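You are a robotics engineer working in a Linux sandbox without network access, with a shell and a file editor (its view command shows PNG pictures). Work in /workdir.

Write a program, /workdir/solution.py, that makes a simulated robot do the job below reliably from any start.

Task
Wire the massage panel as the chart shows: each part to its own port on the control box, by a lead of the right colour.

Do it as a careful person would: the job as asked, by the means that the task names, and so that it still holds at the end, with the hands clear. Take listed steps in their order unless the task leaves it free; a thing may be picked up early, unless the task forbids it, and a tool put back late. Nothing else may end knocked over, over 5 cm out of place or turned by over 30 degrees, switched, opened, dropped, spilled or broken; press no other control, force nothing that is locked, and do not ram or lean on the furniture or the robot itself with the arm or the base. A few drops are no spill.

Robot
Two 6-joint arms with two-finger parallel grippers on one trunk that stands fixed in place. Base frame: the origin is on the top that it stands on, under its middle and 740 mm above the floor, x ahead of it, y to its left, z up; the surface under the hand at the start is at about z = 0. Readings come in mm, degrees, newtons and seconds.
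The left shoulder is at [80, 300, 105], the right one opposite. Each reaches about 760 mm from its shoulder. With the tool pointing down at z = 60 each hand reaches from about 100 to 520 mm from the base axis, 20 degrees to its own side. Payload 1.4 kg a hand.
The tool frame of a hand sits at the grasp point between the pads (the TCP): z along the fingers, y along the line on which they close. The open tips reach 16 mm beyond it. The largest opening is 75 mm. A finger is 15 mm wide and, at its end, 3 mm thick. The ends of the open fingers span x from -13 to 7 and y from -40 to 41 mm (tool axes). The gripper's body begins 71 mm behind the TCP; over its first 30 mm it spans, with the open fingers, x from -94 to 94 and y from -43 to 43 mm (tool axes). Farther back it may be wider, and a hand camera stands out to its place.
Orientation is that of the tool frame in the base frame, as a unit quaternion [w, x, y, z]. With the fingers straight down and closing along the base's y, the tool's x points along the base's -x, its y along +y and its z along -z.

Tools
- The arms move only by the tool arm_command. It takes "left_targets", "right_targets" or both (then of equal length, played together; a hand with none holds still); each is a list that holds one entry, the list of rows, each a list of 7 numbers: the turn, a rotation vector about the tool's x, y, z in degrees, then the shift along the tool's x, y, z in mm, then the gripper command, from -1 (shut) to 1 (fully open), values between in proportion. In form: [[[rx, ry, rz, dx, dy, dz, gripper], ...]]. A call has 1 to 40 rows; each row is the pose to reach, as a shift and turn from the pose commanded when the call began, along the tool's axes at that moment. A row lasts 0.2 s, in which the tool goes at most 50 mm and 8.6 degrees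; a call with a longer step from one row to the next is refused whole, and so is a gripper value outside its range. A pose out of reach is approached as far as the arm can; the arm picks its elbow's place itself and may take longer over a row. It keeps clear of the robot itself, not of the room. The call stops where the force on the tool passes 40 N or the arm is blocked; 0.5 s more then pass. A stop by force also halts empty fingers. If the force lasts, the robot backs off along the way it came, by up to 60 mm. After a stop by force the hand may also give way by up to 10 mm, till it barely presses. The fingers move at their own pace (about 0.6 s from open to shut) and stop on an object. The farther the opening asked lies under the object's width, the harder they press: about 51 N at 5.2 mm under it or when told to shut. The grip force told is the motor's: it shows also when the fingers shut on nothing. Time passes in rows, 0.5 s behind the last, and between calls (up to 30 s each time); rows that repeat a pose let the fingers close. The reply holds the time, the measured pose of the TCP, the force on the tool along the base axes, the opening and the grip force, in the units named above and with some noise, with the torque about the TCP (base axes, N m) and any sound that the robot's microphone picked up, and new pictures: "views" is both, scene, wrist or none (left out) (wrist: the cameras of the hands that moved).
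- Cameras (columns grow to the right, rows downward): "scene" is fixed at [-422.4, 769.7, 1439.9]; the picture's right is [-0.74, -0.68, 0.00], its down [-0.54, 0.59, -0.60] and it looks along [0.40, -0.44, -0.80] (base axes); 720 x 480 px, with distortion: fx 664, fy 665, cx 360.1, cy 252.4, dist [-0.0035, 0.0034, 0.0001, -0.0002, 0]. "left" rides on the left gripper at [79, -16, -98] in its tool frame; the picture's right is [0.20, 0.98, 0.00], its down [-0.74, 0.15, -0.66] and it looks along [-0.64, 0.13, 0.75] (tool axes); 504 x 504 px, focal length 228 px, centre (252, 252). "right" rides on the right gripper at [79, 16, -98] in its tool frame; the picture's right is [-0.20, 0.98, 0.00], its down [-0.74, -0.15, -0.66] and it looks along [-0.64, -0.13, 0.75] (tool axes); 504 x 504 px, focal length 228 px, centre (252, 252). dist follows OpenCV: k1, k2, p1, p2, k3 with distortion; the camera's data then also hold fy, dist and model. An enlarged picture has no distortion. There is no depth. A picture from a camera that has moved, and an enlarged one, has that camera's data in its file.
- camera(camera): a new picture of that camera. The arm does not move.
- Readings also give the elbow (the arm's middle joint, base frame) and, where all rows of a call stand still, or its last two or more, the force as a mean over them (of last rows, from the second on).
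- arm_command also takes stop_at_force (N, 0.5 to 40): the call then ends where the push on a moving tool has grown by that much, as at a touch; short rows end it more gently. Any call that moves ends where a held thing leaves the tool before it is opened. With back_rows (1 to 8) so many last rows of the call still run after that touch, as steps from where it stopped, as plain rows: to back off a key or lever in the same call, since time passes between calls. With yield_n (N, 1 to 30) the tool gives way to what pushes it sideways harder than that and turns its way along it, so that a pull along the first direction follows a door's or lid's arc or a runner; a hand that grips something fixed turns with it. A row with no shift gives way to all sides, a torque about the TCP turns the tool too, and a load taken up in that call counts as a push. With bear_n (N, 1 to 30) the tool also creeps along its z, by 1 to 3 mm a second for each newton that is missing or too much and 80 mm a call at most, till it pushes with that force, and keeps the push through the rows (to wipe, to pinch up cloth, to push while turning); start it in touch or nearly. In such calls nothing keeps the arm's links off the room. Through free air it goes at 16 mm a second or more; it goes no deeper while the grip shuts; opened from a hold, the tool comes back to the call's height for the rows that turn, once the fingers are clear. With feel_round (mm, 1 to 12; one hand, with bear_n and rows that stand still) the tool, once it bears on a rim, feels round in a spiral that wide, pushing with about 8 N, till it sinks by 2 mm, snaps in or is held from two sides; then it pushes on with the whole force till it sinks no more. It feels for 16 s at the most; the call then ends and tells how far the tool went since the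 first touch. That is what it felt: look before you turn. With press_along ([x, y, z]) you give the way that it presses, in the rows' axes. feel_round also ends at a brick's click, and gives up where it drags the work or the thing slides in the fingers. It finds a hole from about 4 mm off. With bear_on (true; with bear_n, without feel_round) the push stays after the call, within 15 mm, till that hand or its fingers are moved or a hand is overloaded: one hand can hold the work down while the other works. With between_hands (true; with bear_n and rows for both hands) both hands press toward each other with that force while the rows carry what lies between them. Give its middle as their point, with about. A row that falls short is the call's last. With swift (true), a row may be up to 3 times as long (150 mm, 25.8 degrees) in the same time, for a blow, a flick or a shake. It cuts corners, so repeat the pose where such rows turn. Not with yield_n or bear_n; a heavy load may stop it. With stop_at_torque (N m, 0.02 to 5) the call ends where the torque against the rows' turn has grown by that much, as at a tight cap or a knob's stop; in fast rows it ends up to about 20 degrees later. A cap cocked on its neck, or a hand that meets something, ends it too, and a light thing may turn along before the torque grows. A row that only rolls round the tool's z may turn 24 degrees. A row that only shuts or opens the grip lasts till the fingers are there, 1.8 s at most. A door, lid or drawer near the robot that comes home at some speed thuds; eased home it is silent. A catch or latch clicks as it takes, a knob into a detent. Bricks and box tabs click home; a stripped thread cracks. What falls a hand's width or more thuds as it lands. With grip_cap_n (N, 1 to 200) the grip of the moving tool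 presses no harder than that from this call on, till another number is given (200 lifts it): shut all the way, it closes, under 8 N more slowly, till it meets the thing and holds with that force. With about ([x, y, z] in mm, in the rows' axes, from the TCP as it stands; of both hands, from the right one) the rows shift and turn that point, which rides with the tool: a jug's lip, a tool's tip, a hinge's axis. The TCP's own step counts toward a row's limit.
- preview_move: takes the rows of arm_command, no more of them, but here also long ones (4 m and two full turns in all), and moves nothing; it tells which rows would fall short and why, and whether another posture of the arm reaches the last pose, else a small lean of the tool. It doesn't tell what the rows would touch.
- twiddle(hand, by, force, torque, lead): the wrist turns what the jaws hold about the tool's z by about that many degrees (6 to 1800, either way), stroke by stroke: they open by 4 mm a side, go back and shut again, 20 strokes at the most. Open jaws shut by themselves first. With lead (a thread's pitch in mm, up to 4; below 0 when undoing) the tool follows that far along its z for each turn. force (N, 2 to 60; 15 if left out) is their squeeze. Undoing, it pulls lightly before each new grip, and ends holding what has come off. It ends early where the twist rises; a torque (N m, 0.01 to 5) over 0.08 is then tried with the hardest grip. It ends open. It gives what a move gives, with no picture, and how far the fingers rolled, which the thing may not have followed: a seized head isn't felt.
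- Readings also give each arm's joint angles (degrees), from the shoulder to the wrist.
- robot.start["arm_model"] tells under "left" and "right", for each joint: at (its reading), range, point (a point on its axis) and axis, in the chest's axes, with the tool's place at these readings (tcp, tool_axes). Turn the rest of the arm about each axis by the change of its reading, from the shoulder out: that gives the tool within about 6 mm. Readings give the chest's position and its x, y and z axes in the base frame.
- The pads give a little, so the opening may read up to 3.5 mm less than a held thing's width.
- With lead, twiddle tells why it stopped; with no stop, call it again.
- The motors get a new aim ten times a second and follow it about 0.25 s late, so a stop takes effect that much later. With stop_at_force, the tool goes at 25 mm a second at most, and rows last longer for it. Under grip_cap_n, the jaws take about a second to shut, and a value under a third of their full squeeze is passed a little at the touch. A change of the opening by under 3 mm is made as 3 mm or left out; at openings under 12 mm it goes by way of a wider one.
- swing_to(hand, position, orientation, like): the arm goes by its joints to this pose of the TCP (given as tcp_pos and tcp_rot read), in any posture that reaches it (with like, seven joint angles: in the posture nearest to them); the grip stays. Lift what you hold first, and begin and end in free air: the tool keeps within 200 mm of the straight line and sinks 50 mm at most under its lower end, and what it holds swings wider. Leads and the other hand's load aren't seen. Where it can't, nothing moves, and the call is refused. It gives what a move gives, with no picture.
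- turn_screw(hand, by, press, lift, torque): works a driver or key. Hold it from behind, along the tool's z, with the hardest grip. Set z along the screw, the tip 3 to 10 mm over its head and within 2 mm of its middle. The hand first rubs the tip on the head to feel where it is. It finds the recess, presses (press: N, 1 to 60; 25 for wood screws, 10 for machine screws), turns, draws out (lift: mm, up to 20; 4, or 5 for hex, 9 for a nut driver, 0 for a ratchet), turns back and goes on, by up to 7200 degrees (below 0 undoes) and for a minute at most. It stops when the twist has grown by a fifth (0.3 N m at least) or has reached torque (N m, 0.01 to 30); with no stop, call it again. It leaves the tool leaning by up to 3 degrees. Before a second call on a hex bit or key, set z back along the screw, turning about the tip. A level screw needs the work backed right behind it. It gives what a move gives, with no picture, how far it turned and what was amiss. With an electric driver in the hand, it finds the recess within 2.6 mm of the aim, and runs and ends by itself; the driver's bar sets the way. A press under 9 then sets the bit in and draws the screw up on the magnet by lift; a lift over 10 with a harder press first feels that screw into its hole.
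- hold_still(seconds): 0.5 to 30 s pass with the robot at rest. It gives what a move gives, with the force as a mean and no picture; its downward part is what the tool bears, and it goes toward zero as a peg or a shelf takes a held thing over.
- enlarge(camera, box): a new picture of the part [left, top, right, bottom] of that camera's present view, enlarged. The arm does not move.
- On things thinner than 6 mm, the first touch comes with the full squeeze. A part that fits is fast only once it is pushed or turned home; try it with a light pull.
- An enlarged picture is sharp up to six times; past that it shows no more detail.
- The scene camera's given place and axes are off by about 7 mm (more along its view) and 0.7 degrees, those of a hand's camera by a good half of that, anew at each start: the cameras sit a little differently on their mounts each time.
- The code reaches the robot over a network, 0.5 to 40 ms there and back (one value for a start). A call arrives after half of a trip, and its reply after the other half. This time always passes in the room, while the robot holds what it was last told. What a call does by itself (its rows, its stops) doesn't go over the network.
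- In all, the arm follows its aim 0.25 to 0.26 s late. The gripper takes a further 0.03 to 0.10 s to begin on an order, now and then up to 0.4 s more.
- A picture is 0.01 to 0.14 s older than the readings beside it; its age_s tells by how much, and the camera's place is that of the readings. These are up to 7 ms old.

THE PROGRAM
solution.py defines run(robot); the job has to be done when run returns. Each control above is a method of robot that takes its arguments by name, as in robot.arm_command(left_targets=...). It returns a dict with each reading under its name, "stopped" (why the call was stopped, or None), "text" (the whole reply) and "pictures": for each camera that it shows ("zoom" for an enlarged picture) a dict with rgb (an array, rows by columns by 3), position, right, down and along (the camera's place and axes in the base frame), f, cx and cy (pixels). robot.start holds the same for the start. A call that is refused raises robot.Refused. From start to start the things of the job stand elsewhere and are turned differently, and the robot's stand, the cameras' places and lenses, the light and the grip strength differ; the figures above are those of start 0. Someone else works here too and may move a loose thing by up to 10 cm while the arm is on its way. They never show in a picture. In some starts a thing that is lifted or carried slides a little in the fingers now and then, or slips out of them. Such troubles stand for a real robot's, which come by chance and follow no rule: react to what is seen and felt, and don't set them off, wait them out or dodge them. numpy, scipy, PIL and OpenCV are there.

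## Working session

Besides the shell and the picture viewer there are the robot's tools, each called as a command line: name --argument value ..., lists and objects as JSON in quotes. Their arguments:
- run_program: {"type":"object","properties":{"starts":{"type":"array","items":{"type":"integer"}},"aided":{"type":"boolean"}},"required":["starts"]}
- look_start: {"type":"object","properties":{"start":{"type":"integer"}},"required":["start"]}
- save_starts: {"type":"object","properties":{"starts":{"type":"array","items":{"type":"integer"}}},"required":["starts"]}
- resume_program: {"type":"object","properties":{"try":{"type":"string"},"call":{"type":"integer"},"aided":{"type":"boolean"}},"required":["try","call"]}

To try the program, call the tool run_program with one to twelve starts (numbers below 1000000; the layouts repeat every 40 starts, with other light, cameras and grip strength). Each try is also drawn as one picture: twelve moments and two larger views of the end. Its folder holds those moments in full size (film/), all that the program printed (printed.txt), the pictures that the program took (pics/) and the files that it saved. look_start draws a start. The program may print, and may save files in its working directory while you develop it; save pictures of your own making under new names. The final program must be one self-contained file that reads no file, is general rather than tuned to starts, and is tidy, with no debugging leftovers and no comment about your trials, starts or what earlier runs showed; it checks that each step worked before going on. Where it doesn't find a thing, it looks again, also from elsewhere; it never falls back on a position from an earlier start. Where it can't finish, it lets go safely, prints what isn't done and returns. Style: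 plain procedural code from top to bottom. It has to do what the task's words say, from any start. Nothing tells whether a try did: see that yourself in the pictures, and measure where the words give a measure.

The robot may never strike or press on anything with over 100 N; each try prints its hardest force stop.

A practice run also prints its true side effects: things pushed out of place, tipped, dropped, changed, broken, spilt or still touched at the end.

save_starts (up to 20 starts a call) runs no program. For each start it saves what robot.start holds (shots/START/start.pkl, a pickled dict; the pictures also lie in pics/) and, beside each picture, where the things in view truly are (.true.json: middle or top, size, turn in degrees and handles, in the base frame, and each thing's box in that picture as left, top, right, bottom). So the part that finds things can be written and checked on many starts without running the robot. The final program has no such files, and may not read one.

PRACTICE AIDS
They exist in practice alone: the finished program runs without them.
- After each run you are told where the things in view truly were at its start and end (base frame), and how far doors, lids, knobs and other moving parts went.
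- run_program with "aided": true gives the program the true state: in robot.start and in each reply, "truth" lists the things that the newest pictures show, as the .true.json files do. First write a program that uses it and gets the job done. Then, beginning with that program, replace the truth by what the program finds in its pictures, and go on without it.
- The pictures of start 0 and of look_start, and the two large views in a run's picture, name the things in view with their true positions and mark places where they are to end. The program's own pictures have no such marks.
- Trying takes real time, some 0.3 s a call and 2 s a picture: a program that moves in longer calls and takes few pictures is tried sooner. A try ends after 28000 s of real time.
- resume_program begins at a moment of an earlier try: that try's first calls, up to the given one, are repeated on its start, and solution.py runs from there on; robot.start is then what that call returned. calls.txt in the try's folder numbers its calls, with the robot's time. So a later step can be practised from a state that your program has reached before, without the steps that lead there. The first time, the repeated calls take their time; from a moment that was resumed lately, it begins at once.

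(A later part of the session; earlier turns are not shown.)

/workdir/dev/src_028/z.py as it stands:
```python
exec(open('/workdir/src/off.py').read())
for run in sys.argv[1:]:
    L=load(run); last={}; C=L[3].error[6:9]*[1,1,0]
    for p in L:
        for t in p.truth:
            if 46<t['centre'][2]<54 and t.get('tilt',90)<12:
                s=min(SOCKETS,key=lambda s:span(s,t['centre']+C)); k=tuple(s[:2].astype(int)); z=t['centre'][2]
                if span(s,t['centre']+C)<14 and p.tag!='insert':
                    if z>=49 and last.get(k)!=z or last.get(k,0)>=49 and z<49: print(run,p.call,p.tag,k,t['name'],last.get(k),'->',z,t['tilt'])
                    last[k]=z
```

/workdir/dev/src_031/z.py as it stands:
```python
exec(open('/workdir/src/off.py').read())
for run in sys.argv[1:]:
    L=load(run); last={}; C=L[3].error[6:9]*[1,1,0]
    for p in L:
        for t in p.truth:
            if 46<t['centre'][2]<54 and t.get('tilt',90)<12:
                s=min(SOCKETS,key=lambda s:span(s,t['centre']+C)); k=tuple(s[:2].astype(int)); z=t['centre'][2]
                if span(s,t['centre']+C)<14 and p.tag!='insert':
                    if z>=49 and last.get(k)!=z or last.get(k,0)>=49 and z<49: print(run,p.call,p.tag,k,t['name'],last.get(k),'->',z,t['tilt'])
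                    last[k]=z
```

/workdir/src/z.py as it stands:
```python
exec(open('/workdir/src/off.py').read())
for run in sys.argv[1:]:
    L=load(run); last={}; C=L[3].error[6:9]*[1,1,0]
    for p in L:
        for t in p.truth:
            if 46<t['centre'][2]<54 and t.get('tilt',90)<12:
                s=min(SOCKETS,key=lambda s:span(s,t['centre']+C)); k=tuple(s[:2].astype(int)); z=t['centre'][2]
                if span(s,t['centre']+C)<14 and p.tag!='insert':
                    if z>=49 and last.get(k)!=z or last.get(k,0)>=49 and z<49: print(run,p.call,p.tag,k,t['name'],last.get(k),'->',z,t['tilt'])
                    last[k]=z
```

```bash
cd /workdir/src; cat p2.py
```

```text
# ---------------------------------------------------------------- pictures

def camera_pose(data):
    u, _, v = np.linalg.svd(np.stack([data["right"], data["down"], data["along"]], axis=1))
    return pose(u @ v, data["position"])


def true_mount(arm, error):
    return pose(from_rotvec(error[9:12]) @ arm.mount[:3, :3], arm.mount[:3, 3] + error[12:15])


def take_picture(arm, around=None, zoom=1.0):
    """A picture of the hand's camera, enlarged around a point if one is given."""
    if around is None:
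        data = arm.robot.camera(camera=arm.name)["pictures"][arm.name]
    else:
        size = arm.lens["rgb"].shape[0]
        x, y, z = apply(invert(tool_now(arm) @ true_mount(arm, arm.error)), around)
        middle = np.array([arm.lens["cx"], arm.lens["cy"]]) + arm.lens["f"] * np.array([x, y]) / z
        width = int(size / zoom)
        left, top = (int(v) for v in np.clip(middle - width / 2, 0, size - width))
        box = [left, top, left + width, top + width]
        data = arm.robot.enlarge(camera=arm.name, box=box)["pictures"]["zoom"]
    joints = inverse(camera_pose(data) @ invert(arm.mount), arm.side)
    tool = true_pose(arm, joints, arm.error)
    return SimpleNamespace(rgb=np.asarray(data["rgb"], np.float32), f=data["f"], joints=joints,
                           centre=np.array([data["cx"], data["cy"]]) - .5, tool=tool,
                           camera=tool @ true_mount(arm, arm.error))


def project(picture, points, camera=None):
    p = apply(invert(picture.camera if camera is None else camera), points)
    return picture.centre + picture.f * p[..., :2] / np.maximum(p[..., 2:], 1e-3)


def on_level(picture, pixels, z):
    """The places at height z that the pixels show."""
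    xy = (np.asarray(pixels, float) - picture.centre) / picture.f
    rays = np.concatenate([xy, np.ones_like(xy[..., :1])], axis=-1) @ picture.camera[:3, :3].T
    eye = picture.camera[:3, 3]
    return eye + rays * (z - eye[2]) / np.minimum(rays[..., 2:], -1e-3)


def sample(picture, image, points):
    pixels = project(picture, points).astype(np.float32).clip(-9, 9999)
    return cv2.remap(image, pixels, None, cv2.INTER_LINEAR, borderMode=cv2.BORDER_REPLICATE)


def top_view(picture, corner, size, grain):
    """The picture as seen from above on the level of `corner`; rows run along x."""
    x, y = np.mgrid[0:size[0]:grain, 0:size[1]:grain]
    pixels = project(picture, np.stack([x, y, 0 * x], axis=-1) + corner).astype(np.float32)
    return cv2.remap(picture.rgb, pixels.clip(-9, 9999), None, cv2.INTER_CUBIC)


def features(picture, blur):
    """Per pixel, the log of the brightness, of red over blue, and of green over the other two."""
    smooth = cv2.GaussianBlur(picture.rgb, (0, 0), blur)
    red, green, blue = np.log(smooth + 8).transpose(2, 0, 1)
    return np.dstack([np.log(smooth.max(axis=2) + 8), red - blue, green - (red + blue) / 2])


def climb(score, start, spread, rounds=12, tries=250):
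    """The best parameters near `start`, by sampling ever closer around the best ones."""
    noise = np.random.default_rng(0).standard_normal((rounds, tries, len(start)))
    middle, shape = np.array(start, float), np.diag(np.array(spread, float))
    for draws in noise:
        guesses = middle + draws @ shape.T
        best = guesses[np.argsort(-score(guesses))[:tries // 8]]
        away = best - middle
        shape = np.linalg.cholesky(.8 * away.T @ away / len(best) + .2 * shape @ shape.T)
        middle = best.mean(axis=0)
    return middle, score(middle[None])[0]


def stance_for(place, azimuth, tilt, held):
    """The stance that has the tool's point `held` at `place`."""
    return apply(hand_pose(place, azimuth, tilt, held), PAD), azimuth, tilt


def viewing(arm, target, distance, azimuth, tilt, past=(40, 0, 25)):
    """The stance in which the camera sees the target beyond the tool's point `past`."""
    eye = arm.mount[:3, 3]
    return stance_for(target, azimuth, tilt, eye + distance * unit(past - eye))


# ---------------------------------------------------------------- panel and calibration

def find_holes(picture, middle, size):
    """Places of the empty sockets around `middle`: dark holes in a ring on white."""
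    grain, half = .5, 21
    corner = at_height(np.asarray(middle[:2]) - np.asarray(size) / 2, SOCKET_TOP)
    view = top_view(picture, corner, size, grain)
    offsets = np.mgrid[-half:half + 1, -half:half + 1]
    out = np.hypot(*offsets) * grain
    pattern = (1 - (out < 2.6) - .5 * (abs(out - 7.5) < 1)).astype(np.float32)
    match = cv2.matchTemplate(view.min(axis=2), cv2.GaussianBlur(pattern, (0, 0), 1.5),
                              cv2.TM_CCOEFF_NORMED)
    bright, holes = view.max(axis=2), []
    for peak in np.argwhere((match == cv2.dilate(match, np.ones((15, 15)))) & (match > .6)):
        centre = peak + float(half)
        for _ in range(4):
            patch = cv2.getRectSubPix(bright, out.shape, (centre[1], centre[0]))
            white = np.median(patch[abs(out - 5.1) < .6])
            weight = np.clip(.8 * white - patch, 0, None) * (out < 4.6)
            centre += (offsets * weight).sum(axis=(1, 2)) / (weight.sum() + 1e-6)
        if patch[half, half] < .75 * white and np.percentile(patch[abs(out - 4.8) < .4], 8) > .7 * white:
            holes.append(corner + [*(centre * grain), 0])
    return np.array(holes).reshape(-1, 3)


def find_ring(picture, socket):
    """Where the picture shows a socket, by the ring around it, which may be partly hidden."""
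    image = np.log(cv2.GaussianBlur(picture.rgb.min(axis=2), (0, 0), 1.5) + 8)
    spokes = np.array([heading(azimuth) for azimuth in range(0, 360, 6)])
    centre = socket
    for width, grain in ((9, .4), (.6, .1)):
        centres = centre + np.pad(np.mgrid[-width:width:grain, -width:width:grain].reshape(2, -1).T,
                                  ((0, 0), (0, 1)))
        inner, first, second, outer = (sample(picture, image, centres[:, None] + radius * spokes)
                                       for radius in (6.25, 7.1, 8.3, 9.15))
        edges = np.minimum(inner - first, outer - second).clip(0)
        scores = (edges / (edges + .2)).mean(axis=1)
        centre = centres[scores.argmax()]
    note('   ring',centre-socket,scores.max())
    return centre if scores.max() > .15 else socket


def find_motor(picture, motor):
    """Where the picture shows a motor, by the rim of its white top on the side away from the camera."""
    image = np.log(cv2.GaussianBlur(picture.rgb.min(axis=2), (0, 0), 1.5) + 8)
    away = azimuth_of(motor - picture.camera[:3, 3])
    spokes = np.array([heading(away + swing) for swing in range(-90, 91, 6)])
    centre = motor
    for width, grain in ((24, 1), (1.5, .25)):
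        centres = centre + np.pad(np.mgrid[-width:width:grain, -width:width:grain].reshape(2, -1).T,
                                  ((0, 0), (0, 1)))
        inner, outer = (sample(picture, image, centres[:, None] + (MOTOR_RADIUS + out) * spokes)
                        for out in (-1.2, 1.2))
        scores = np.tanh(2 * (inner - outer)).mean(axis=1)
        centre = centres[scores.argmax()]
    note('   rim',centre-motor,scores.max())
    return centre if scores.max() > .3 else motor


def white_rims():
    """Points around the panel's white blocks and their outward normals, as complex numbers."""
    rims = []
    for middle, half, radius, _ in BLOCKS[1:]:
        for way in np.exp(1j * np.radians(np.arange(5, 360, 10))):
            if radius:
                rims.append((complex(*middle) + radius * way, way))
            else:
                across, along = abs(way.real), abs(way.imag)
                normal = np.sign(way.real) if across > along else 1j * np.sign(way.imag)
                rims.append((complex(*middle) + complex(half[0] * way.real, half[1] * way.imag)
                             / max(across, along), normal))
    return np.array(rims).T


def find_panel_shift(picture):
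    """How far the panel has been shifted and turned, by the outlines of its white blocks, and the fit."""
    rims, normals = white_rims()
    eye = complex(*picture.camera[:2, 3])

    def score(x, image, slack):
        turned = np.exp(1j * np.radians(x[:, 2:]))
        points, outward = x[:, :1] + 1j * x[:, 1:2] + turned * rims, turned * normals
        z = np.where(((eye - points) / outward).real > 0, PANEL_TOP + 2, SOCKET_TOP)
        inner, outer = (sample(picture, image, np.stack([p.real, p.imag, z], axis=-1))
                        for p in (points - slack * outward, points + slack * outward))
        return np.tanh(2 * (inner - outer)).mean(axis=1)

    coarse, fine = (np.log(cv2.GaussianBlur(picture.rgb.min(axis=2), (0, 0), blur) + 8) for blur in (2.5, .7))
    guesses = np.mgrid[-112:113:8., -112:113:8., -42:43:6.].reshape(3, -1).T
    best = guesses[score(guesses, coarse, 8).argmax()]
    best, _ = climb(lambda x: score(x, coarse, 4), best, [5, 5, 3], 8)
    return climb(lambda x: score(x, fine, 1.5), best, [2, 2, 1], 8)


def camera_from_sockets(picture, holes):
    """The camera's pose in the panel's frame and the number of sockets that agree on it."""
    if len(holes) < 5:
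        return None, 0
    seen, known = holes[:, 0] + 1j * holes[:, 1], SOCKETS[:, 0] + 1j * SOCKETS[:, 1]
    a, b, c, d = np.indices((len(seen), len(seen), len(known), len(known))).reshape(4, -1)
    with np.errstate(all="ignore"):
        scale = (seen[a] - seen[b]) / (known[c] - known[d])
    fits = (a < b) & (abs(scale - 1) < .25) & (abs(known[c] - known[d]) > 50)
    placed = seen[a[fits], None] + scale[fits, None] * (known - known[c[fits], None])
    misses = abs(placed[:, :, None] - seen)
    pixels, best = project(picture, holes), (None, 0)
    for guess in np.argsort(-np.exp(-(misses.min(axis=2) / 5) ** 2).sum(axis=1))[:4]:
        used, partner = misses[guess].min(axis=1) < 6, misses[guess].argmin(axis=1)
        start = picture.camera[:3, 3] + (SOCKETS - holes[partner])[used].mean(axis=0)
        x = np.zeros(6)

        def camera(x):
            return pose(from_rotvec(x[:3]) @ picture.camera[:3, :3], start + x[3:])

        def residual(x):
            off = project(picture, SOCKETS[used], camera(x)) - pixels[partner[used]]
            return np.r_[off.ravel() / .2, x[:3] / 3, x[3:] / 15]

        for limit in (6, 3, 1):
            if used.sum() >= 4:
                x = least_squares(residual, x, loss="soft_l1").x
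                off = np.linalg.norm(project(picture, SOCKETS, camera(x))[:, None] - pixels, axis=2)
                used, partner = off.min(axis=1) < limit, off.argmin(axis=1)
        if used.sum() > best[1]:
            best = camera(x), used.sum()
    return best


def fit_errors(arm):
    """Fit the arm's errors to all its views of the panel and of its own fingertips."""
    def residual(error):
        parts, mount = [(error - arm.usual) / ERROR_SPREAD], true_mount(arm, error)
        for joints, camera in arm.views:
            off = invert(camera) @ true_pose(arm, joints, error) @ mount
            parts += [(apply(off, 170 * UP) - 170 * UP) / .6, to_rotvec(off[:3, :3]) / .25]
        for point, ray in arm.fingertips:
            p = apply(invert(mount), point)
            parts.append((p[:2] - ray * p[2]) / .15)
        return np.concatenate(parts)

    arm.error = least_squares(residual, arm.error, loss="soft_l1", x_scale=ERROR_SPREAD).x


def learn_from_panel(arm):
    picture = take_picture(arm)
    camera, count = camera_from_sockets(picture, find_holes(picture, (0, 0), (320, 420)))
    if count >= 7:
        arm.views.append((picture.joints, camera))
        fit_errors(arm)


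def learn_from_fingertips(arm):
    """Find the fingertips in the picture, each opening serving as the other's background."""
    shots, found, offsets = [], [], []
    for gap in (50, 20):
        set_gap(arm, gap)
        picture = take_picture(arm, apply(tool_now(arm), PAD), 3)
        shots.append((reading(arm, "finger_gap"), picture,
                      cv2.GaussianBlur(picture.rgb.max(axis=2), (0, 0), 1)))
    for (gap, picture, image), (_, _, behind) in zip(shots, shots[::-1]):
        for side in (-1, 1):
            tip = np.array([4.3, side * (gap / 2 + 1.6), 16])
            expected, below = project(picture, apply(picture.tool, [tip, tip - 10 * UP]))
            near = np.hypot(*(np.indices(image.shape)[::-1] - expected[:, None, None])) < 50
            changed = near & (image < .8 * behind)
            if changed.sum() < 150:
                return False
            finger = changed & (image < .5 * (behind + np.median(image[changed])))
            finger = cv2.morphologyEx(finger.astype(np.uint8), cv2.MORPH_OPEN, np.ones((3, 3)))
            _, labels, stats, _ = cv2.connectedComponentsWithStats(finger)
            if len(stats) < 2:
                return False
            pixels = np.argwhere(labels == 1 + stats[1:, 4].argmax())[:, ::-1]
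            along = unit(expected - below)
            depth = pixels @ along
            end = pixels[depth > depth.max() - 4].mean(axis=0)
            end += along * (depth.max() - end @ along)
            found.append((tip, (end - picture.centre) / picture.f))
            offsets.append(end - expected)
    if np.ptp(offsets, axis=0).max() > 14:
        return False
    arm.fingertips = found
    arm.table = np.median(features(picture, 2)[:len(image) // 2], axis=(0, 1))
    fit_errors(arm)
    return True


def find_panel(job):
    """Look over the table for the pattern of sockets, and make the panel's frame the world's."""
    for arm, x, y in ((arm, x, y) for x in (390, 300) for y in (80, 380) for arm in job.arms):
        take_turn(job, arm)
        target = np.array([x, y * arm.side, SOCKET_TOP])
        azimuth = azimuth_of(base_of(arm) - target)
        travel(arm, viewing(arm, target, 270, azimuth, 15))
        picture = take_picture(arm)
        camera, count = camera_from_sockets(picture, find_holes(picture, target, (500, 600)))
        if count >= 8:
            shift = -apply(picture.camera @ invert(camera), SOCKET_TOP * UP)[:2]
            for each in job.arms:
                each.usual[6:8] = each.error[6:8] = shift
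            arm.views.append((picture.joints, camera))
            fit_errors(arm)
            return True
    return False


def calibrate(job, arm):
    """Learn an arm's errors by looking at the panel from several sides."""
    base = base_of(arm)
    if span(base, (0, 0)) > 600:
        return False
    take_turn(job, arm)
    target = 30 * unit(base) + SOCKET_TOP * UP
    for swing, tilt, distance in ((0, 10, 240), (-55, 30, 230), (-100, 10, 210), (-50, -5, 190),
                                  (10, 30, 220), (55, 0, 200), (100, 20, 220)):
        azimuth = azimuth_of(base) + swing
        travel(arm, viewing(arm, target, distance, azimuth, tilt), 130)
        learn_from_panel(arm)
    for x, y in ((-150, 290), (-60, 290), (-210, 60), (-210, 200), (0, 330)):
        table = np.array([x, y * np.sign(base[1]), 0])
        azimuth = azimuth_of(base - table)
        travel(arm, viewing(arm, table, 260, azimuth, -10, PAD), 130)
        if learn_from_fingertips(arm):
            return len(arm.views) >= 3
    return False
```

```bash
cd /workdir/src; cat p3.py; cat off.py; cat dbg.py; cat mk; cat final.py; cat n.sh; cat w.py; cat hop.py
```

```text
# ---------------------------------------------------------------- seeing plugs

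# A plug's place is the middle of its body (24 mm long, 12 mm square); its axis points to the pin.
BODY_HALF, RELIEF_END = 12.0, -20.0
PINS = {"grey": (10, 2.75), "red": (10, 2.75), "yellow": (10, 2.75), "blue": (14, 1.75)}
# Body colours against the table's, as log ratios: red to blue, green to the other two.
TINTS = {"grey": (-.1, -.02), "red": (1.05, -.48), "yellow": (1.3, .48), "blue": (-1, -.08)}
GOOD_FIT = .55


def nose(colour):
    """From the middle of a plug's body to the end of its pin."""
    return BODY_HALF + PINS[colour][0]


def plug_axis(azimuth, pitch):
    a, p = np.radians(azimuth), np.radians(pitch)
    return np.stack([np.cos(p) * np.cos(a), np.cos(p) * np.sin(a), -np.sin(p)], axis=-1)


def plug_outline(colour):
    """Points on a plug's outline. Each row: along the axis, across it, in depth, outward along
    the picture of the axis, whether it is on the body's side, the outward normal, and a weight,
    which is below zero where there must be no edge."""
    tip, pin = nose(colour), PINS[colour][1]
    rows = [(tip, u * pin, .6 * pin, 0, 0, 0, 1, 1.5) for u in (-.3, 0, .3)]
    rows += [(-10, u, -4, -2, 0, 0, -1, 1) for u in (-4, -2, 0, 2, 4)]
    rows += [(RELIEF_END, u, -2.3, 0, 0, 0, -1, 1) for u in (-1, 0, 1)]
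    for side in (-1, 1):
        rows += [(s, 0, 0, 0, side, side, 0, 1) for s in np.linspace(-9, 9, 7)]
        rows += [(s, side * pin, 0, 0, 0, side, 0, 1) for s in np.linspace(15.5, tip - 2.5, 4)]
        rows += [(s, side * (5.25 + s / 7.3), 0, 0, 0, side, 0, .7) for s in (-15.5, -17, -18.5)]
        rows += [(s, side * 1.75, 0, 0, 0, side, 0, .5) for s in (-22, -25)]
        rows += [(10, side * u, 4, 2, 0, 0, 1, 1.5) for u in (3.6, 4.3)]
        rows += [(10, 0, 4, k, side, side, 0, -1.5) for k in (4, 6)]
    return np.array(rows, float).T


def plug_scores(picture, image, colour, centres, axes, slack, rolls=0):
    """How well each guess at a plug fits the picture: edges along its outline, and its colours."""
    def normed(v):
        return v / (np.linalg.norm(v, axis=-1, keepdims=True) + 1e-9)

    def dot(a, b):
        return (a * b).sum(axis=-1, keepdims=True)

    def look(points):
        return sample(picture, image, points)

    def place(*terms):
        return sum(np.atleast_2d(amount)[..., None] * way[:, None] for amount, way in terms)

    sight = normed(centres - picture.camera[:3, 3])
    across = normed(np.cross(axes, sight))
    along = np.cross(sight, across)
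    deep = np.cross(across, axes)
    deep *= np.where(dot(deep, along) < 0, -1, 1)
    skew = np.arccos(abs(dot(normed(np.cross(UP, axes)), across)).clip(0, 1)) + np.radians(rolls)
    half_width = 2 + 4 * (abs(np.cos(skew)) + abs(np.sin(skew)))
    s, u, t, k, on_side, out_u, out_k, weight = plug_outline(colour)
    from_behind = (dot(sight, axes) > 0) & (out_k < 0) & (abs(u) < 3)
    t = np.where(from_behind, np.where(s == RELIEF_END, 1.75, 3.4), t)
    edge = centres[:, None] + place((s, axes), (u + on_side * half_width, across), (t, deep), (k, along))

    def contrast(step):
        return np.linalg.norm((look(edge + step) - look(edge - step)) * [1, 2.5, 2.5], axis=-1)

    sharp = (contrast(slack * place((out_u, across), (out_k, along)))
             - .6 * contrast(slack * place((out_k, across), (out_u, along)))).clip(0)
    sharp /= sharp + .2
    groups = (on_side < 0, on_side > 0, s >= 10, (s < 0) & (on_side == 0))
    weakest = np.min([sharp[:, group & (weight > 0)].mean(axis=1) for group in groups], axis=0)

    body = look(centres[:, None] + place((np.repeat([-8, -4, 0, 4, 8], 2), axes), ([-2.5, 2.5] * 5, across)))
    relief = look(centres[:, None] + place(([-16.5, -18], axes), ([-1, -1], deep)))
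    tint = np.array(TINTS[colour])
    off_colour = np.linalg.norm(body[..., 1:] - tint, axis=-1) / (.07 + .45 * np.linalg.norm(tint))
    pin = look(centres[:, None] + place(([16, 17.5, 19], axes)))
    over_relief = [np.clip(part[..., 0].mean(axis=1) - relief[..., 0].mean(axis=1), -.6, .7)
                   for part in (body, pin)]
    return (.7 * sharp @ weight / weight.sum() + .4 * weakest + .15 * sum(over_relief)
            - .3 * (np.linalg.norm(pin[:, 1:, 1:], axis=-1) - .15).clip(0, .6).mean(axis=1)
            - .25 * np.minimum(off_colour ** 2, 2).mean(axis=1) - .4 * body[..., 0].std(axis=1))


def resting_height(centres, azimuth, pitch, roll):
    """Height of the body's middle when a plug rests there with its pin pitched down."""
    p, r = np.radians(pitch), np.radians(roll)
    tips = centres + 20 * plug_axis(azimuth, pitch)
    return np.maximum(ground(centres) + 6 * (abs(np.cos(r)) + abs(np.sin(r))) * np.cos(p) + 9 * abs(np.sin(p)),
                      ground(tips) + 21 * np.sin(p) + 2.5 * np.cos(p))


def discord(earlier, centres, axes):
    """How badly guesses at a plug agree with an earlier sight of it, which tells little of depth."""
    ray, axis = unit(earlier.centre - earlier.eye), plug_axis(earlier.azimuth, earlier.pitch)
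    off = centres - earlier.centre
    return (3 * np.log1p((np.cross(off, ray) ** 2).sum(axis=1) / 3.5 ** 2) + (off @ ray / 12) ** 2
            + (axes @ unit(np.cross(ray, axis)) / .06) ** 2 + ((axes - axis) ** 2).sum(axis=1) / .4 ** 2)


def fit_lying_plug(picture, image, colour, centre, azimuth, pitch, roll=0, earlier=None):
    """Refine a guess. A plug most likely rests on something, lies flat and isn't seen end on."""
    eye = picture.camera[:3, 3]
    sight = (centre - eye) / (eye - centre)[2]

    def placed(x):
        return centre + x[:, :3] * [1, 1, 0] - x[:, 2:3] * sight, plug_axis(x[:, 3], x[:, 4])

    def score(x):
        centres, axes = placed(x)
        afloat = centres[:, 2] - resting_height(centres, x[:, 3], x[:, 4], roll)
        doubt = (np.log1p((afloat / 2) ** 2) + (np.minimum(afloat, 0) / 5) ** 2 + roll / 45
                 + 2 - 2 * np.exp(-(x[:, 4] / (8 + roll / 6)) ** 2) + 40 * (abs(axes @ unit(sight)) - .65).clip(0)
                 + (discord(earlier, centres, axes) if earlier else ((x[:, 4] - pitch) / 15) ** 2))
        return plug_scores(picture, image, colour, centres, axes, .9, roll) - .015 * doubt

    x, fit = climb(score, [0, 0, 0, azimuth, pitch], [1.2, 1.2, 5 if earlier else 2.4, 5, 6])
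    return SimpleNamespace(colour=colour, centre=placed(x[None])[0][0], azimuth=x[3] % 360,
                           pitch=x[4], roll=roll, fit=fit, eye=eye)


def blurred_views(arm, picture, place):
    """The picture's features against the table's, for a coarse and for a fine fit at that place."""
    per_mm = picture.f / np.linalg.norm(picture.camera[:3, 3] - place)
    return [features(picture, max(mm * per_mm, .5)) - arm.table for mm in (1.2, .6)]


def find_again(arm, picture, earlier):
    """The best fit of a plug close to where an earlier picture showed it, on a face or on an edge."""
    coarse, fine = blurred_views(arm, picture, earlier.centre)
    shifts = np.arange(-15, 16, 1.5)
    centres = earlier.centre + np.array([(x, y, 0) for x in shifts for y in shifts])
    plugs = []
    for pitch in (0, 12, 25, 40, 55):
        guesses = []
        for azimuth in earlier.azimuth + np.arange(-32, 33, 8):
            axes = np.tile(plug_axis(azimuth, pitch), (len(centres), 1))
            doubt = discord(earlier, earlier.centre[None], axes[:1])[0]
            scores = plug_scores(picture, coarse, earlier.colour, centres, axes, 1.6) - .005 * doubt
            guesses.append((scores.max(), centres[scores.argmax()], azimuth))
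        _, centre, azimuth = max(guesses, key=lambda guess: guess[0])
        for roll in (0, 45):
            height = resting_height(centre[None], azimuth, pitch, roll)[0]
            guess = on_level(picture, project(picture, centre), height)
            plugs.append(fit_lying_plug(picture, fine, earlier.colour, guess, azimuth, pitch, roll, earlier))
    return max(plugs, key=lambda plug: plug.fit)


def behind_hand(arm, picture, points):
    """Which of the points are hidden by the fingers or lie outside the picture."""
    hidden = np.zeros(picture.rgb.shape[:2], np.uint8)
    half = reading(arm, "finger_gap") / 2
    for side in (-1, 1):
        finger = [(x, side * (half + y), z) for x, y, z in (
            (7, 0, 16), (7, 3, 16), (-8, 0, 16), (-8, 3, 16), (7, 30, -45), (7, 0, -70),
            (7, 30, -70), (-97, 0, -48), (-97, 30, -48))]
        corners = project(picture, apply(picture.tool, finger)).astype(np.int32)
        cv2.fillConvexPoly(hidden, cv2.convexHull(corners), 1)
    pixels = project(picture, points).astype(np.float32).clip(-9, 9999).reshape(-1, 1, 2)
    return cv2.remap(hidden, pixels, None, cv2.INTER_NEAREST, borderValue=1).ravel() > 0


def find_plugs(job, arm, picture, colour, middle, radius, pitches):
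    """The plugs of a colour that lie around `middle`, found from their black strain reliefs."""
    corner = at_height(np.asarray(middle[:2]) - radius, 15.0)
    view = np.log(top_view(picture, corner, (2 * radius, 2 * radius), 1).max(axis=2).clip(0) + 8)
    disc = cv2.getStructuringElement(cv2.MORPH_ELLIPSE, (13, 13))
    view = cv2.GaussianBlur(view, (0, 0), 1.3)
    spots = cv2.morphologyEx(view, cv2.MORPH_CLOSE, disc) - view
    peaks = np.argwhere((spots == cv2.dilate(spots, np.ones((7, 7)))) & (spots > .2))
    places = corner + np.pad(peaks[np.argsort(-spots[tuple(peaks.T)])], ((0, 0), (0, 1)))
    places = places[to_chart(job, places) > 2]
    if not len(places):
        return []
    places = places[~behind_hand(arm, picture, places)][:80]

    coarse, fine = blurred_views(arm, picture, middle)
    azimuths, pitch, length = (a.ravel() for a in np.meshgrid(np.arange(0, 360, 7.5), pitches, [15.5, 18]))
    axes, guesses = plug_axis(azimuths, pitch), []
    for place in places:
        pixel = project(picture, place)
        floor = ground(on_level(picture, pixel, ground(place) + 8))
        centres = on_level(picture, pixel, floor + 6 + .55 * pitch[:, None]) + length[:, None] * axes
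        scores = plug_scores(picture, coarse, colour, centres, axes, 1.6)
        best = scores.argmax()
        guesses.append((scores[best], centres[best], azimuths[best], pitch[best]))
    guesses = [guess for guess in sorted(guesses, key=lambda guess: -guess[0])[:8] if guess[0] > .25]
    plugs = sorted((fit_lying_plug(picture, fine, colour, *guess[1:]) for guess in guesses),
                   key=lambda plug: -plug.fit)
    return [plug for i, plug in enumerate(plugs)
            if plug.fit > GOOD_FIT and not behind_hand(arm, picture, plug.centre)[0]
            and all(span(plug.centre, better.centre) > 14 for better in plugs[:i])]


def held_axis(angle):
    """A held plug's axis in tool axes; `angle` runs from the fingers toward the camera."""
    a = np.radians(angle)
    return np.stack([np.sin(a), 0 * a, np.cos(a)], axis=-1)


def held_plug(colour, angle, ahead, fit=0.0):
    """A plug in the fingers whose middle is `ahead` of the pads', with its tip in tool axes."""
    tip = PAD + (ahead + nose(colour)) * held_axis(angle) - .5 * held_axis(angle + 90)
    return SimpleNamespace(colour=colour, angle=angle, ahead=ahead, fit=fit, tip=tip)


def fit_held_plug(arm, picture, colour, angle, at_wall):
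    """How the plug sits in the fingers, from the edges that run across it.

    Its angle is likely to be near the given one; at a wall, which hides the pin, it has to be.
    """
    eye = true_mount(arm, arm.error)[:3, 3]
    image = features(picture, .3 * picture.f / np.linalg.norm(PAD - eye)) - arm.table
    ahead, angles = (a.ravel() for a in np.meshgrid(np.arange(-8, 18, .2), np.arange(-10., 112)))
    axes, near = held_axis(angles), held_axis(angles + 90)
    centres = PAD + ahead[:, None] * axes - .5 * near
    away = (((centres - eye) * axes).sum(axis=1) > 0)[:, None]
    onward = np.cross([0, 1, 0], unit(PAD - eye))

    def look(along, toward_eye, across, shift=0.0):
        points = centres + along * axes + toward_eye * near + shift * onward
        return sample(picture, image, apply(picture.tool, points[:, None] + np.outer(across, [0, 1, 0])))

    def step(along, toward_eye, across, shift=0.0):
        return look(along, toward_eye, across, shift + .5) - look(along, toward_eye, across, shift - .5)

    def edge(change):
        size = np.linalg.norm(change * [1, 2.5, 2.5], axis=-1)
        return (size / (size + .25)).mean(axis=1)

    def brighter(change):
        return (change[..., 0] / (abs(change[..., 0]) + .25)).mean(axis=1)

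    radius, facing = PINS[colour][1], np.where(away, 1, -1)
    body = np.concatenate([look(s, 6, [-2, 2]) for s in (-9, -5, 0, 5, 9)], axis=1)
    relief = np.concatenate([look(s, 3, [0]) for s in (-15.5, -17, -18.5)], axis=1)
    tint = np.array(TINTS[colour])
    off_colour = np.linalg.norm(body[..., 1:] - tint, axis=-1) / (.12 + .6 * np.linalg.norm(tint))
    tip = step(nose(colour) - .3, .5 * radius * facing, np.array([-.35, 0, .35]) * radius)
    fit = (.7 * edge(tip) * (not at_wall)
           + .5 * edge(step(10, 4 * facing, [-3.7, 3.7], 2))
           + .5 * edge(np.where(away[..., None], step(10, 4, [-2, 0, 2], 2), step(12, radius, [-1, 0, 1])))
           - .5 * edge(look(10, 4, [-2, 0, 2], 1) - look(7, 4, [-2, 0, 2], 1))
           + brighter(np.where(away[..., None], step(-12, 3.6, [-1, 0, 1]), step(-10, 4, [-1, 0, 1], -2)))
           - .6 * brighter(step(RELIEF_END + .3, np.where(away, 1.75, 2.5), [-.6, 0, .6]))
           + .5 * np.clip(np.median(body[..., 0], axis=1) - relief[..., 0].max(axis=1), -1, .7)
           - .5 * np.minimum(off_colour ** 2, 2).mean(axis=1))
    surprise = (angles - angle) ** 2
    best = np.argmax(fit - (surprise / 2500 if at_wall else np.minimum(surprise / 900, .15)))
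    return held_plug(colour, angles[best], ahead[best], fit[best])


def find_pin_offset(picture, held):
    """How far the held plug's pin stands to the side of the middle between the fingers."""
    image, radius = features(picture, 1), PINS[held.colour][1]
    offsets = np.arange(-1.5, 1.6, .1)
    pin = held.tip - np.outer(np.linspace(2.5, PINS[held.colour][0] - 3, 5), held_axis(held.angle))

    def edge(across):
        inner, outer = (sample(picture, image, apply(picture.tool, pin + np.outer(offsets + y, [0, 1, 0])[:, None]))
                        for y in (across - .35, across + .35))
        size = np.linalg.norm(inner - outer, axis=-1)
        return (size / (size + .15)).mean(axis=1)

    left, right = edge(-radius), edge(radius)
    return offsets[np.argmax(left + right + np.minimum(left, right) - (offsets / 5) ** 2)]


def holding(arm):
    return 8.5 < reading(arm, "finger_gap") < 17


def see_held_plug(arm, angle, at_wall=False):
    if not holding(arm):
        raise RuntimeError("the plug is not in the fingers")
    picture = take_picture(arm, apply(tool_now(arm), PAD + 5 * held_axis(angle)), 3.6)
    held = fit_held_plug(arm, picture, arm.held.colour, angle, at_wall)
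    held.tip[1] = 0 if at_wall else find_pin_offset(picture, held)
    return held


def measure_plug(arm):
    """Measure how the plug sits in the fingers, lifting the hand where something hides it.

    An earlier measurement stands unless a good view tells otherwise.
    """
    likely, arm.held.fit = arm.held.angle, min(arm.held.fit, 1.75)
    for lift in (0, 15, 15):
        if lift:
            rise(arm, lift, 10)
        arm.held = max(arm.held, see_held_plug(arm, likely), key=lambda held: held.fit)
        if arm.held.fit > 1.85:
            break
    if arm.held.fit < 1.4:
        raise RuntimeError("the plug is not to be seen in the fingers")
    if not (-6.5 < arm.held.ahead < 14 and arm.held.angle < 109):
        raise RuntimeError("the plug sits badly in the fingers")
import sys,glob,pickle,os
sys.path.insert(0,'/workdir/dev')
from mont import mont
for _f in ('p1','p2','p3','p4'):
    if os.path.exists(f'/workdir/src/{_f}.py'): exec(compile(open(f'/workdir/src/{_f}.py').read(),_f,'exec'))
def note(*a): pass
np.set_printoptions(precision=2, suppress=True, linewidth=170)
def files(run):
    import json
    fs=sorted((f for f in glob.glob(f'/workdir/runs/{run}/pics/*.png') if '/000_' not in f),key=lambda f:int(f.split('/')[-1].split('_')[0]))
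    scene=[f for f in fs if 'scene' in f or cv2.imread(f).shape[:2]!=(504,504)]
    return [f for f in fs if f not in scene],[f for f in scene if 'zoom' in f]
def load(run):
    L=pickle.load(open(f'/workdir/runs/{run}/log.pkl','rb')); fs=files(run)[0][-len(L):]
    assert len(fs)==len(L),(len(fs),len(L))
    for p,f in zip(L,fs): p.file=f
    return L
def px(p):
    p.rgb=cv2.imread(p.file)[...,::-1].astype('f4'); return p
def bgr(p): return np.ascontiguousarray((255*(px(p).rgb[...,::-1]/255)**.8).astype('u1'))
def fake(p): return SimpleNamespace(name=p.arm,reply={p.arm+'_finger_gap':p.gap},table=getattr(p,'table',None),mount=p.mount,error=p.error)
def draw(im,p,colour,c,axis,col=(0,255,0)):
    n=unit(np.cross(axis,c-p.camera[:3,3])); r=PINS[colour][1]; t=nose(colour)
    h=[(t,r*.6),(t-2,r),(12,r),(12,6),(-12,6),(-12,3.6),(-20,2.5)]
    P=[c+s*axis+u*n for s,u in h]+[c+s*axis-u*n for s,u in h[::-1]]
    cv2.polylines(im,[(project(p,np.array(P))*16).astype('i4')],True,col,1,cv2.LINE_AA,4)


# ---- development only
import pickle, sys, copy
np.set_printoptions(precision=1, suppress=True, linewidth=170, legacy='1.25')
LOG=[]; TRUTH=[None]; CALLS=[0]; ROBOT=[None]
class Spy:
    def __init__(s,r): s.r=r; s.start=r.start; s.Refused=r.Refused; ROBOT[0]=s
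    def __getattr__(s,n):
        f=getattr(s.r,n)
        def g(**k):
            o=f(**k); CALLS[0]+=1
            if o.get('pictures'): TRUTH[0]=o.get('truth')
            if o.get('stopped'): note('STOP',o['stopped'])
            if 'out of reach' in o['text']: note('  short',[l[55:] for l in o['text'].split('\n') if 'out of reach' in l],sys._getframe(4).f_code.co_name)
            if 'heard' in o['text'] and 'feel_round' not in k: note([l for l in o['text'].split('\n') if 'heard' in l])
            return o
        return g
NOTES=open('notes.txt','w')
def fmt(a):
    if isinstance(a,SimpleNamespace): return '{'+' '.join(f'{k}={fmt(v)}' for k,v in vars(a).items() if k not in('picture','arm','colour','tip','eye'))+'}'
    if isinstance(a,(list,tuple)): return '['+' '.join(fmt(v) for v in a)+']'
    if isinstance(a,np.ndarray): return '('+' '.join('%.1f'%v for v in a.ravel())+')'
    if isinstance(a,(float,np.floating)): return '%.2f'%a if abs(a)<1.5 else '%.1f'%a
    return str(a)
TROUBLES=[0]
class Enough(Exception): pass
def note(*a):
    print(CALLS[0],*map(fmt,a),file=NOTES,flush=True); TROUBLES[0]+=a[0]=='TROUBLE' if isinstance(a[0],str) else 0
_tp=take_picture
def take_picture(arm,*a,**k):
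    p=_tp(arm,*a,**k); q=SimpleNamespace(**{x:y for x,y in vars(p).items() if x!='rgb'})
    q.truth=[t for t in TRUTH[0] or [] if 'plug' in t['name']]; q.error=arm.error.copy(); q.arm=arm.name; q.mount=arm.mount; q.table=arm.table; q.call=CALLS[0]; q.gap=reading(arm,'finger_gap')
    q.tag=sys._getframe(1).f_code.co_name; q.by=sys._getframe(2).f_code.co_name; LOG.append(q); pickle.dump(LOG,open('log.pkl','wb'))
    return p
_sh=fit_held_plug
def fit_held_plug(arm,picture,colour,angle,*a):
    h=_sh(arm,picture,colour,angle,*a); c=h.tip-nose(colour)*held_axis(h.angle); LOG[-1].held=(colour,angle,c,h.angle); LOG[-1].args=a; LOG[-1].by=sys._getframe(2).f_code.co_name; pickle.dump(LOG,open('log.pkl','wb'))
    C=np.mean([a.error[6:9] for a in JOB[0].arms],0)*[1,1,0]; P=apply(picture.tool,c)
    t=[t for t in LOG[-1].truth if np.linalg.norm(t['centre']+C-P)<25]
    note('  held',h,'tilt %.1f'%np.degrees(np.arccos(-(picture.tool[:3,:3]@held_axis(h.angle))[2])),[x.get('tilt') for x in t]); return h
_fp=find_plugs
def find_plugs(job,arm,picture,colour,middle,radius,pitch):
    o=_fp(job,arm,picture,colour,middle,radius,pitch); LOG[-1].found=(colour,middle,radius,pitch,o); pickle.dump(LOG,open('log.pkl','wb')); note(' look',arm.name,middle,o); return o
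_fa=find_again
def find_again(arm,picture,earlier):
    o=_fa(arm,picture,earlier); LOG[-1].found=(earlier.colour,earlier,0,0,[o]); pickle.dump(LOG,open('log.pkl','wb')); return o
JOB=[None]; PEEK=[]
def peek(arm,P):
    if not PEEKING: return
    if not PEEK: PEEK.append(ROBOT[0].camera(camera='scene')['pictures']['scene'])
    s=PEEK[0]; d=np.array([0,P[1]*.6,110])-arm.error[6:9]-s['position']; z=d@s['along']; u=s['cx']+s['f']*(d@s['right'])/z; v=s['cy']+s['f']*(d@s['down'])/z; h=260*s['f']/z
    ROBOT[0].enlarge(camera='scene',box=[int(max(0,u-h*1.3)),int(max(0,v-h)),int(min(720,u+h*1.3)),int(min(480,v+h))]); SCENES.append(CALLS[0]); pickle.dump(SCENES,open('scenes.pkl','wb'))
SCENES=[]
FORCED=[]
def FORCE(lead):
    if lead.name in UNPLUG and lead.name not in FORCED: FORCED.append(lead.name); note('FORCED UNPLUG'); return True
def checkpoint(job,*name):
    JOB[0]=job; note('=====',*name,'t',job.busy.reply['t'])
    every=list({id(a):a for a in job.arms+[job.busy]}.values())
    for a in every: a.robot=None; a.reply={k:v for k,v in a.reply.items() if k not in('pictures','truth')}; a.lens=dict(a.lens)
    pickle.dump(job,open(f'job{CALLS[0]}.pkl','wb'))
    for a in every: a.robot=ROBOT[0]
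    if TROUBLES[0]>=LIMIT or name[0]==UPTO: raise Enough
_run=run
def run(robot):
    try: run2(robot)
    except Enough: print('enough')
def run2(robot):
    robot=Spy(robot)
    if not RESUME: return _run(robot)
    job=pickle.load(open(f'/workdir/runs/{RESUME[0]}/job{RESUME[1]}.pkl','rb')); CALLS[0]=RESUME[1]
    for a in job.arms+[job.busy]: a.robot=robot
    wire(job); print([l.name for l in unwired(job)])
#!/bin/bash
# mk [peek 0/1] [run call]
cd /workdir/src; cat p1.py p2.py p3.py p4.py dbg.py > ../solution.py
echo "PEEKING=${1:-0}" >> ../solution.py
if [ -n "$2" ]; then echo "RESUME=('$2',$3)"; else echo "RESUME=None"; fi >> ../solution.py
echo "LIMIT=${LIMIT:-4}" >> ../solution.py
python3 -m py_compile ../solution.py
echo "UNPLUG='${UNPLUG:-}'.split()" >> ../solution.py
echo "UPTO='${UPTO:-}'" >> ../solution.py
import re
s=''.join(open(f'/workdir/src/p{i}.py').read() for i in (1,2,3,4))
s='\n'.join(l for l in s.split('\n') if not re.match(r'\s*(note\(|peek\(|checkpoint\(|if FORCE\()',l))
s=re.sub(r'\n+# -----','\n\n\n# -----',s).rstrip()+'\n'
open('/workdir/solution.py','w').write(s); compile(s,'solution.py','exec'); print(len(s.split('\n')),'lines; longest',max(map(len,s.split('\n'))))
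#!/bin/bash
# n.sh RUN [from to]: short notes
awk -v a=${2:-0} -v b=${3:-99999} '$1>=a && $1<=b' /workdir/runs/$1/notes.txt | grep -v ' ring \| push \| plans \| probe \| fitting \|held {' | sed 's/centre=//g; s/azimuth/az/g; s/the \(left\|right\) tool//; s/stopped in row//' | cut -c1-200
exec(open('/workdir/src/off.py').read())
# w.py cols size RUN:call,call ...
cols,size=map(int,sys.argv[1:3]); ims=[]
def circ(im,p,c,r):
    P=np.array([c+r*heading(a) for a in range(0,360,10)])
    if apply(invert(p.camera),P)[:,2].min()>20: cv2.polylines(im,[(project(p,P)*16).clip(-1e5,1e5).astype('i4')],True,(255,0,255),1,cv2.LINE_AA,4)
for spec in sys.argv[3:]:
    run,calls=spec.split(':'); run=glob.glob(f'/workdir/runs/{run}')[0].split('/')[-1]
    calls=[c for x in calls.split(',') for c in (range(int(x.split('-')[0]),int(x.split('-')[-1])+1))]
    for p in load(run):
        if p.call not in calls: continue
        im=bgr(p)
        if hasattr(p,'held'): draw(im,p,p.held[0],apply(p.tool,p.held[2]),p.tool[:3,:3]@held_axis(p.held[3]))
        if hasattr(p,'found'):
            for q in p.found[4]: draw(im,p,p.found[0],q.centre,plug_axis(q.azimuth,q.pitch))
        for m in MOTORS: circ(im,p,m,MOTOR_RADIUS)
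        for s in SOCKETS: circ(im,p,s,7.7)
        im=cv2.resize(im,(size,size),interpolation=cv2.INTER_AREA); cv2.putText(im,f'{run[9:]} {p.call} {p.by[:8]}',(4,16),0,.5,(0,255,255),1); ims.append(im)
while len(ims)%cols: ims.append(0*ims[0])
cv2.imwrite('/workdir/pics/m.png',np.vstack([np.hstack(ims[i:i+cols]) for i in range(0,len(ims),cols)]))
exec(open('/workdir/src/off.py').read())
import re
rows=[]
for run in sys.argv[1:]:
    L=load(run); N=open(f'/workdir/runs/{run}/notes.txt').read().split('\n'); P={p.call:p for p in L}; cur=[]
    for l in N:
        m=re.match(r'(\d+) +hop (\d) aim \((.*?)\) tip \((.*?)\) miss \((.*?)\)',l)
        if m:
            p=P[int(m[1])]; tip=np.array(m[4].split(),float); miss=np.array(m[5].split(),float)
            if m[2]=='0': floor=tip[2]; cur=[]
            s=min(SOCKETS,key=lambda s:span(s,apply(p.tool,PAD))); d=p.camera[:3,3]-s; w=unit(d*[1,1,0])[:2]; cot=np.hypot(*d[:2])/d[2]
            C=p.error[6:9]*[1,1,0]; t=sorted(p.truth,key=lambda t:np.linalg.norm(t['centre']+C-s-[0,0,21]))[:1]
            t=t[0] if t and span(t[0]['centre']+C,s)<22 and t[0]['centre'][2]>50 else None
            cur.append((int(m[2]),floor-tip[2],miss@w,miss@[-w[1],w[0]],cot,t['centre'][2] if t else np.nan,t['tilt'] if t else np.nan))
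        if ' eased ' in l and cur:
            rows.append((run,l.split()[0],ok,cur)); cur=[]
        if ' feel ' in l: ok=l.endswith('True')
pickle.dump(rows,open('/workdir/dev/hops.pkl','wb'))
A=np.array([r[3][-1] for r in rows if r[2]]); F=np.array([r[3][0] for r in rows])
print(len(rows),'pushes',len(A),'clicked; hop-0 true z',np.nanmean(F[:,5]))
for lo,hi in((-9,.6),(.6,1.2),(1.2,1.8),(1.8,2.4),(2.4,3),(3,9)):
    B=A[(A[:,1]>lo)&(A[:,1]<=hi)]; print('sunk',lo,hi,len(B),'miss along %.1f+-%.1f'%(B[:,2].mean(),B[:,2].std()),'across %.1f+-%.1f'%(B[:,3].mean(),B[:,3].std()),'+sunk*cot %.1f+-%.1f'%((B[:,2]+B[:,1]*B[:,4]).mean(),(B[:,2]+B[:,1]*B[:,4]).std()),'true z %.1f'%np.nanmean(B[:,5]),'cot %.2f'%B[:,4].mean())
print('hops',np.bincount(A[:,0].astype(int)))
for r in rows:
    if not r[2]: print(r[0][4:],r[1],np.array(r[3][-1]).round(1))
```

```bash
cd /workdir/src; ls ../runs | cut -c1-3 | uniq -c | tail -12; python3 z.py $(ls ../runs | grep '^0\(2[6-9]\|3[01]\)_') 2>&1 | tail -50
```

```text
      1 022
      3 023
      4 024
      1 025
      8 026
      2 027
     12 028
      1 029
      2 030
     12 031
     12 032
     12 033
026_start19 491 look_for (np.int64(11), np.int64(-16)) grey plug None -> 50.0 1
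028_start43 881 look_for (np.int64(-25), np.int64(-36)) red plug None -> 49.0 3
028_start46 893 see_held_plug (np.int64(80), np.int64(145)) grey plug 47.0 -> 51.0 5
028_start46 893 see_held_plug (np.int64(-80), np.int64(145)) grey plug 47.0 -> 50.0 5
028_start46 895 see_held_plug (np.int64(-80), np.int64(145)) grey plug 50.0 -> 47.0 1
028_start59 637 look_for (np.int64(11), np.int64(-48)) grey plug None -> 50.0 3
Traceback (most recent call last):
  File "/workdir/src/z.py", line 3, in <module>
    L=load(run); last={}; C=L[3].error[6:9]*[1,1,0]
  File "<string>", line 14, in load
FileNotFoundError: [Errno 2] No such file or directory: '/workdir/runs/029_start8/log.pkl'
```

```bash
cd /workdir/src; python3 z.py $(ls ../runs | grep '^031_') 2>&1 | tail -50; grep -n 'hop\|feel\|eased\|=====' ../runs/031_start23/notes.txt | sed -n '1,200p' | cut -c1-150 | awk '/===== M3 0/,/===== M3 1/'
```

```text
031_start10 839 look_for (np.int64(95), np.int64(0)) red plug 48.0 -> 49.0 1
031_start23 513 look_for (np.int64(11), np.int64(-16)) grey plug None -> 50.0 3
031_start23 663 see_held_plug (np.int64(11), np.int64(-16)) grey plug 50.0 -> 51.0 2
031_start59 521 look_for (np.int64(11), np.int64(-16)) grey plug None -> 50.0 2
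267:451 ===== M3 0 t 626.7
294:497   hop 0 aim (2.6 -7.0 -4.0) tip (2.7 -7.6 0.5) miss (-4.5 9.7) [-0.30 2.0 17.2]
296:500   hop 1 aim (-1.9 2.6 -4.0) tip (-1.5 -0.9 0.7) miss (1.0 2.1) [0.00 0.90 13.7]
298:503   hop 2 aim (-1.2 4.3 -4.0) tip (-1.0 1.6 -0.5) miss (0.5 -0.6) [-1.6 0.40 12.7]
299:504   feel (-2.5 -1.2 -4.3) [-2.7 3.9 25.4] False
301:505   feel (-3.4 -0.6 -13.3) [-5.4 2.3 28.7] True
302:506   eased (-0.1 -0.0 -6.0) [-2.5 0.10 7.7]
303:509 ===== M3 1 t 715.2
```

```bash
cd /workdir/src; cat > ez.py <<'E'
import re,sys,glob,numpy as np
rows=[]
for d in sorted(sum((glob.glob(f'/workdir/runs/{a}_*') for a in sys.argv[1:]),[])):
    try: N=open(d+'/notes.txt').read().split('\n')
    except: continue
    for l in N:
        m=re.match(r'\d+ ===== (\w+) (\d)',l)
        if m: name=m[1]+m[2]
        m=re.match(r'(\d+) +hop (\d) aim \((.*?)\) tip \((.*?)\) miss \((.*?)\)',l)
        if m:
            tip=float(m[4].split()[2])
            if m[2]=='0': floor=tip
            sunk=floor-tip; feels=[]
        m=re.match(r'(\d+) +feel \((.*?)\).* (True|False)',l)
        if m: feels.append((float(m[2].split()[2]),m[3]=='True'))
        m=re.match(r'(\d+) +eased \((.*?)\)',l)
        if m and feels: rows.append((d.split('/')[-1],m[1],name,sunk,float(m[2].split()[2]),feels)); feels=[]
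for blue in (0,1):
    R=[r for r in rows if (r[2][:4]=='HAND')==blue and r[5][-1][1]]
    v=np.array([r[3]-r[4] for r in R]); print('blue',blue,len(R),np.percentile(v,[0,2,5,10,25,50,75,95,100]).round(1))
    for r in sorted(R,key=lambda r:r[3]-r[4])[:14 if not blue else 4]: print('  ',r[0],r[1],r[2],'%.1f'%(r[3]-r[4]),r[5])
print('two pushes')
for r in rows:
    if len(r[5])>1: print('  ',r[0],r[1],r[2],'%.1f'%(r[3]-r[4]),r[5])
E
python3 ez.py 026 028 031
```

```text
blue 0 254 [ 5.9  7.5  7.9  8.2  8.5  9.   9.6 10.5 12.7]
   031_start120 612 M31 5.9 [(-7.6, True)]
   031_start59 514 M30 6.1 [(-8.4, True)]
   031_start23 506 M30 7.0 [(-4.3, False), (-13.3, True)]
   028_start120 135 BATT1 7.2 [(-11.4, True)]
   028_start23 125 BATT1 7.5 [(-7.9, True)]
   028_start23 740 M30 7.5 [(-8.8, True)]
   031_start29 149 BATT1 7.5 [(-9.6, True)]
   028_start59 115 BATT1 7.6 [(-8.8, True)]
   031_start59 126 BATT1 7.6 [(-9.1, True)]
   031_start12 198 BATT1 7.7 [(-11.0, True)]
   028_start46 1077 M41 7.8 [(-10.6, True)]
   031_start120 880 M41 7.8 [(-11.0, True)]
   028_start43 873 HEAT0 7.9 [(-10.3, True)]
   028_start8 141 BATT1 7.9 [(-9.3, True)]
blue 1 47 [11.7 11.9 12.3 12.5 13.  13.3 14.  14.5 15.1]
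   028_start43 229 HAND1 11.7 [(-14.9, True)]
   031_start10 258 HAND1 11.9 [(-14.1, True)]
   031_start11 245 HAND1 12.2 [(-14.9, True)]
   031_start7 253 HAND1 12.4 [(-15.0, True)]
two pushes
   028_start10 436 M20 2.8 [(-5.8, False), (-11.7, False), (-11.8, False)]
   028_start10 454 M20 2.4 [(-4.9, False), (-11.4, False), (-11.4, False)]
   028_start11 578 HEAT0 1.9 [(-6.8, False), (-8.8, False), (-9.3, False)]
   028_start11 814 M41 7.1 [(-4.1, False), (-11.8, False), (-12.3, False)]
   028_start11 828 M41 1.6 [(-4.4, False), (-5.8, False), (-5.8, False)]
   028_start11 863 M41 -0.8 [(-4.2, False), (-4.6, False), (-4.6, False)]
   028_start11 949 M41 6.0 [(-7.9, False), (-9.9, False), (-9.4, False)]
   028_start11 966 M41 4.6 [(-6.9, False), (-8.3, False), (-8.3, False)]
   028_start11 983 M41 6.3 [(-7.2, False), (-7.8, False), (-8.7, False)]
   028_start11 999 M41 6.0 [(-9.2, False), (-10.1, False), (-10.2, False)]
   028_start11 1013 M41 5.4 [(-8.3, False), (-9.2, False), (-9.2, False)]
   028_start120 452 M20 10.2 [(-5.2, False), (-16.8, True)]
   028_start23 248 HAND0 6.2 [(-6.9, False), (-9.6, False), (-9.5, False)]
   028_start23 344 HAND0 -0.6 [(-4.9, False), (-6.5, False), (-6.5, False)]
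   028_start23 408 HAND0 9.6 [(-9.3, False), (-11.9, False), (-12.3, False)]
   028_start23 427 HAND0 -0.9 [(-3.4, False), (-5.5, False), (-5.5, False)]
   028_start23 487 HAND1 13.5 [(-11.5, False), (-13.2, False), (-14.4, True)]
   028_start43 666 HEAT0 8.5 [(-10.3, False), (-15.0, False), (-15.6, False)]
   028_start43 681 HEAT0 7.3 [(-8.1, False), (-14.6, False), (-14.6, False)]
   028_start43 695 HEAT0 1.7 [(-5.2, False), (-9.9, False), (-10.2, False)]
   028_start43 710 HEAT0 8.3 [(-10.4, False), (-15.0, False), (-15.3, False)]
   028_start43 724 HEAT0 2.6 [(-4.8, False), (-9.8, False), (-10.7, False)]
   028_start46 142 BATT1 1.0 [(-6.5, False), (-7.9, False), (-8.9, False)]
   028_start46 759 M40 1.5 [(-4.9, False), (-11.0, False), (-10.8, False)]
   028_start46 778 M40 1.3 [(-5.3, False), (-9.8, False), (-10.4, False)]
   028_start46 794 M40 2.0 [(-5.2, False), (-11.1, False), (-11.1, False)]
   028_start46 811 M40 2.7 [(-5.8, False), (-10.9, False), (-11.7, False)]
   028_start46 828 M40 2.9 [(-5.5, False), (-10.7, False), (-11.4, False)]
   028_start46 891 M40 9.4 [(-5.4, False), (-15.8, False), (-17.7, False)]
   028_start46 1008 M40 7.5 [(-8.9, False), (-14.3, False), (-14.7, False)]
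   028_start46 1023 M40 7.6 [(-8.7, False), (-14.9, False), (-15.0, False)]
   028_start7 549 M21 16.4 [(-14.5, False), (-21.6, False)]
   028_start85 415 M20 1.5 [(-4.7, False), (-8.7, False), (-9.6, False)]
   031_start11 743 M40 0.0 [(-4.7, False), (-9.2, False)]
   031_start21 669 HEAT1 12.4 [(-10.1, False), (-18.7, True)]
   031_start22 683 HEAT1 12.7 [(-9.9, False), (-21.1, True)]
   031_start23 506 M30 7.0 [(-4.3, False), (-13.3, True)]
   031_start29 96 BATT0 9.9 [(-7.7, False), (-17.2, True)]
   031_start29 190 HAND0 19.6 [(-12.7, False), (-24.2, False)]
   031_start29 210 HAND0 21.6 [(-18.2, False), (-23.8, False)]
   031_start29 251 HAND0 23.8 [(-20.7, False), (-27.0, False)]
   031_start29 365 HAND1 14.0 [(-13.1, False), (-16.9, True)]
   031_start59 334 M11 9.9 [(-9.6, False), (-16.3, True)]
```

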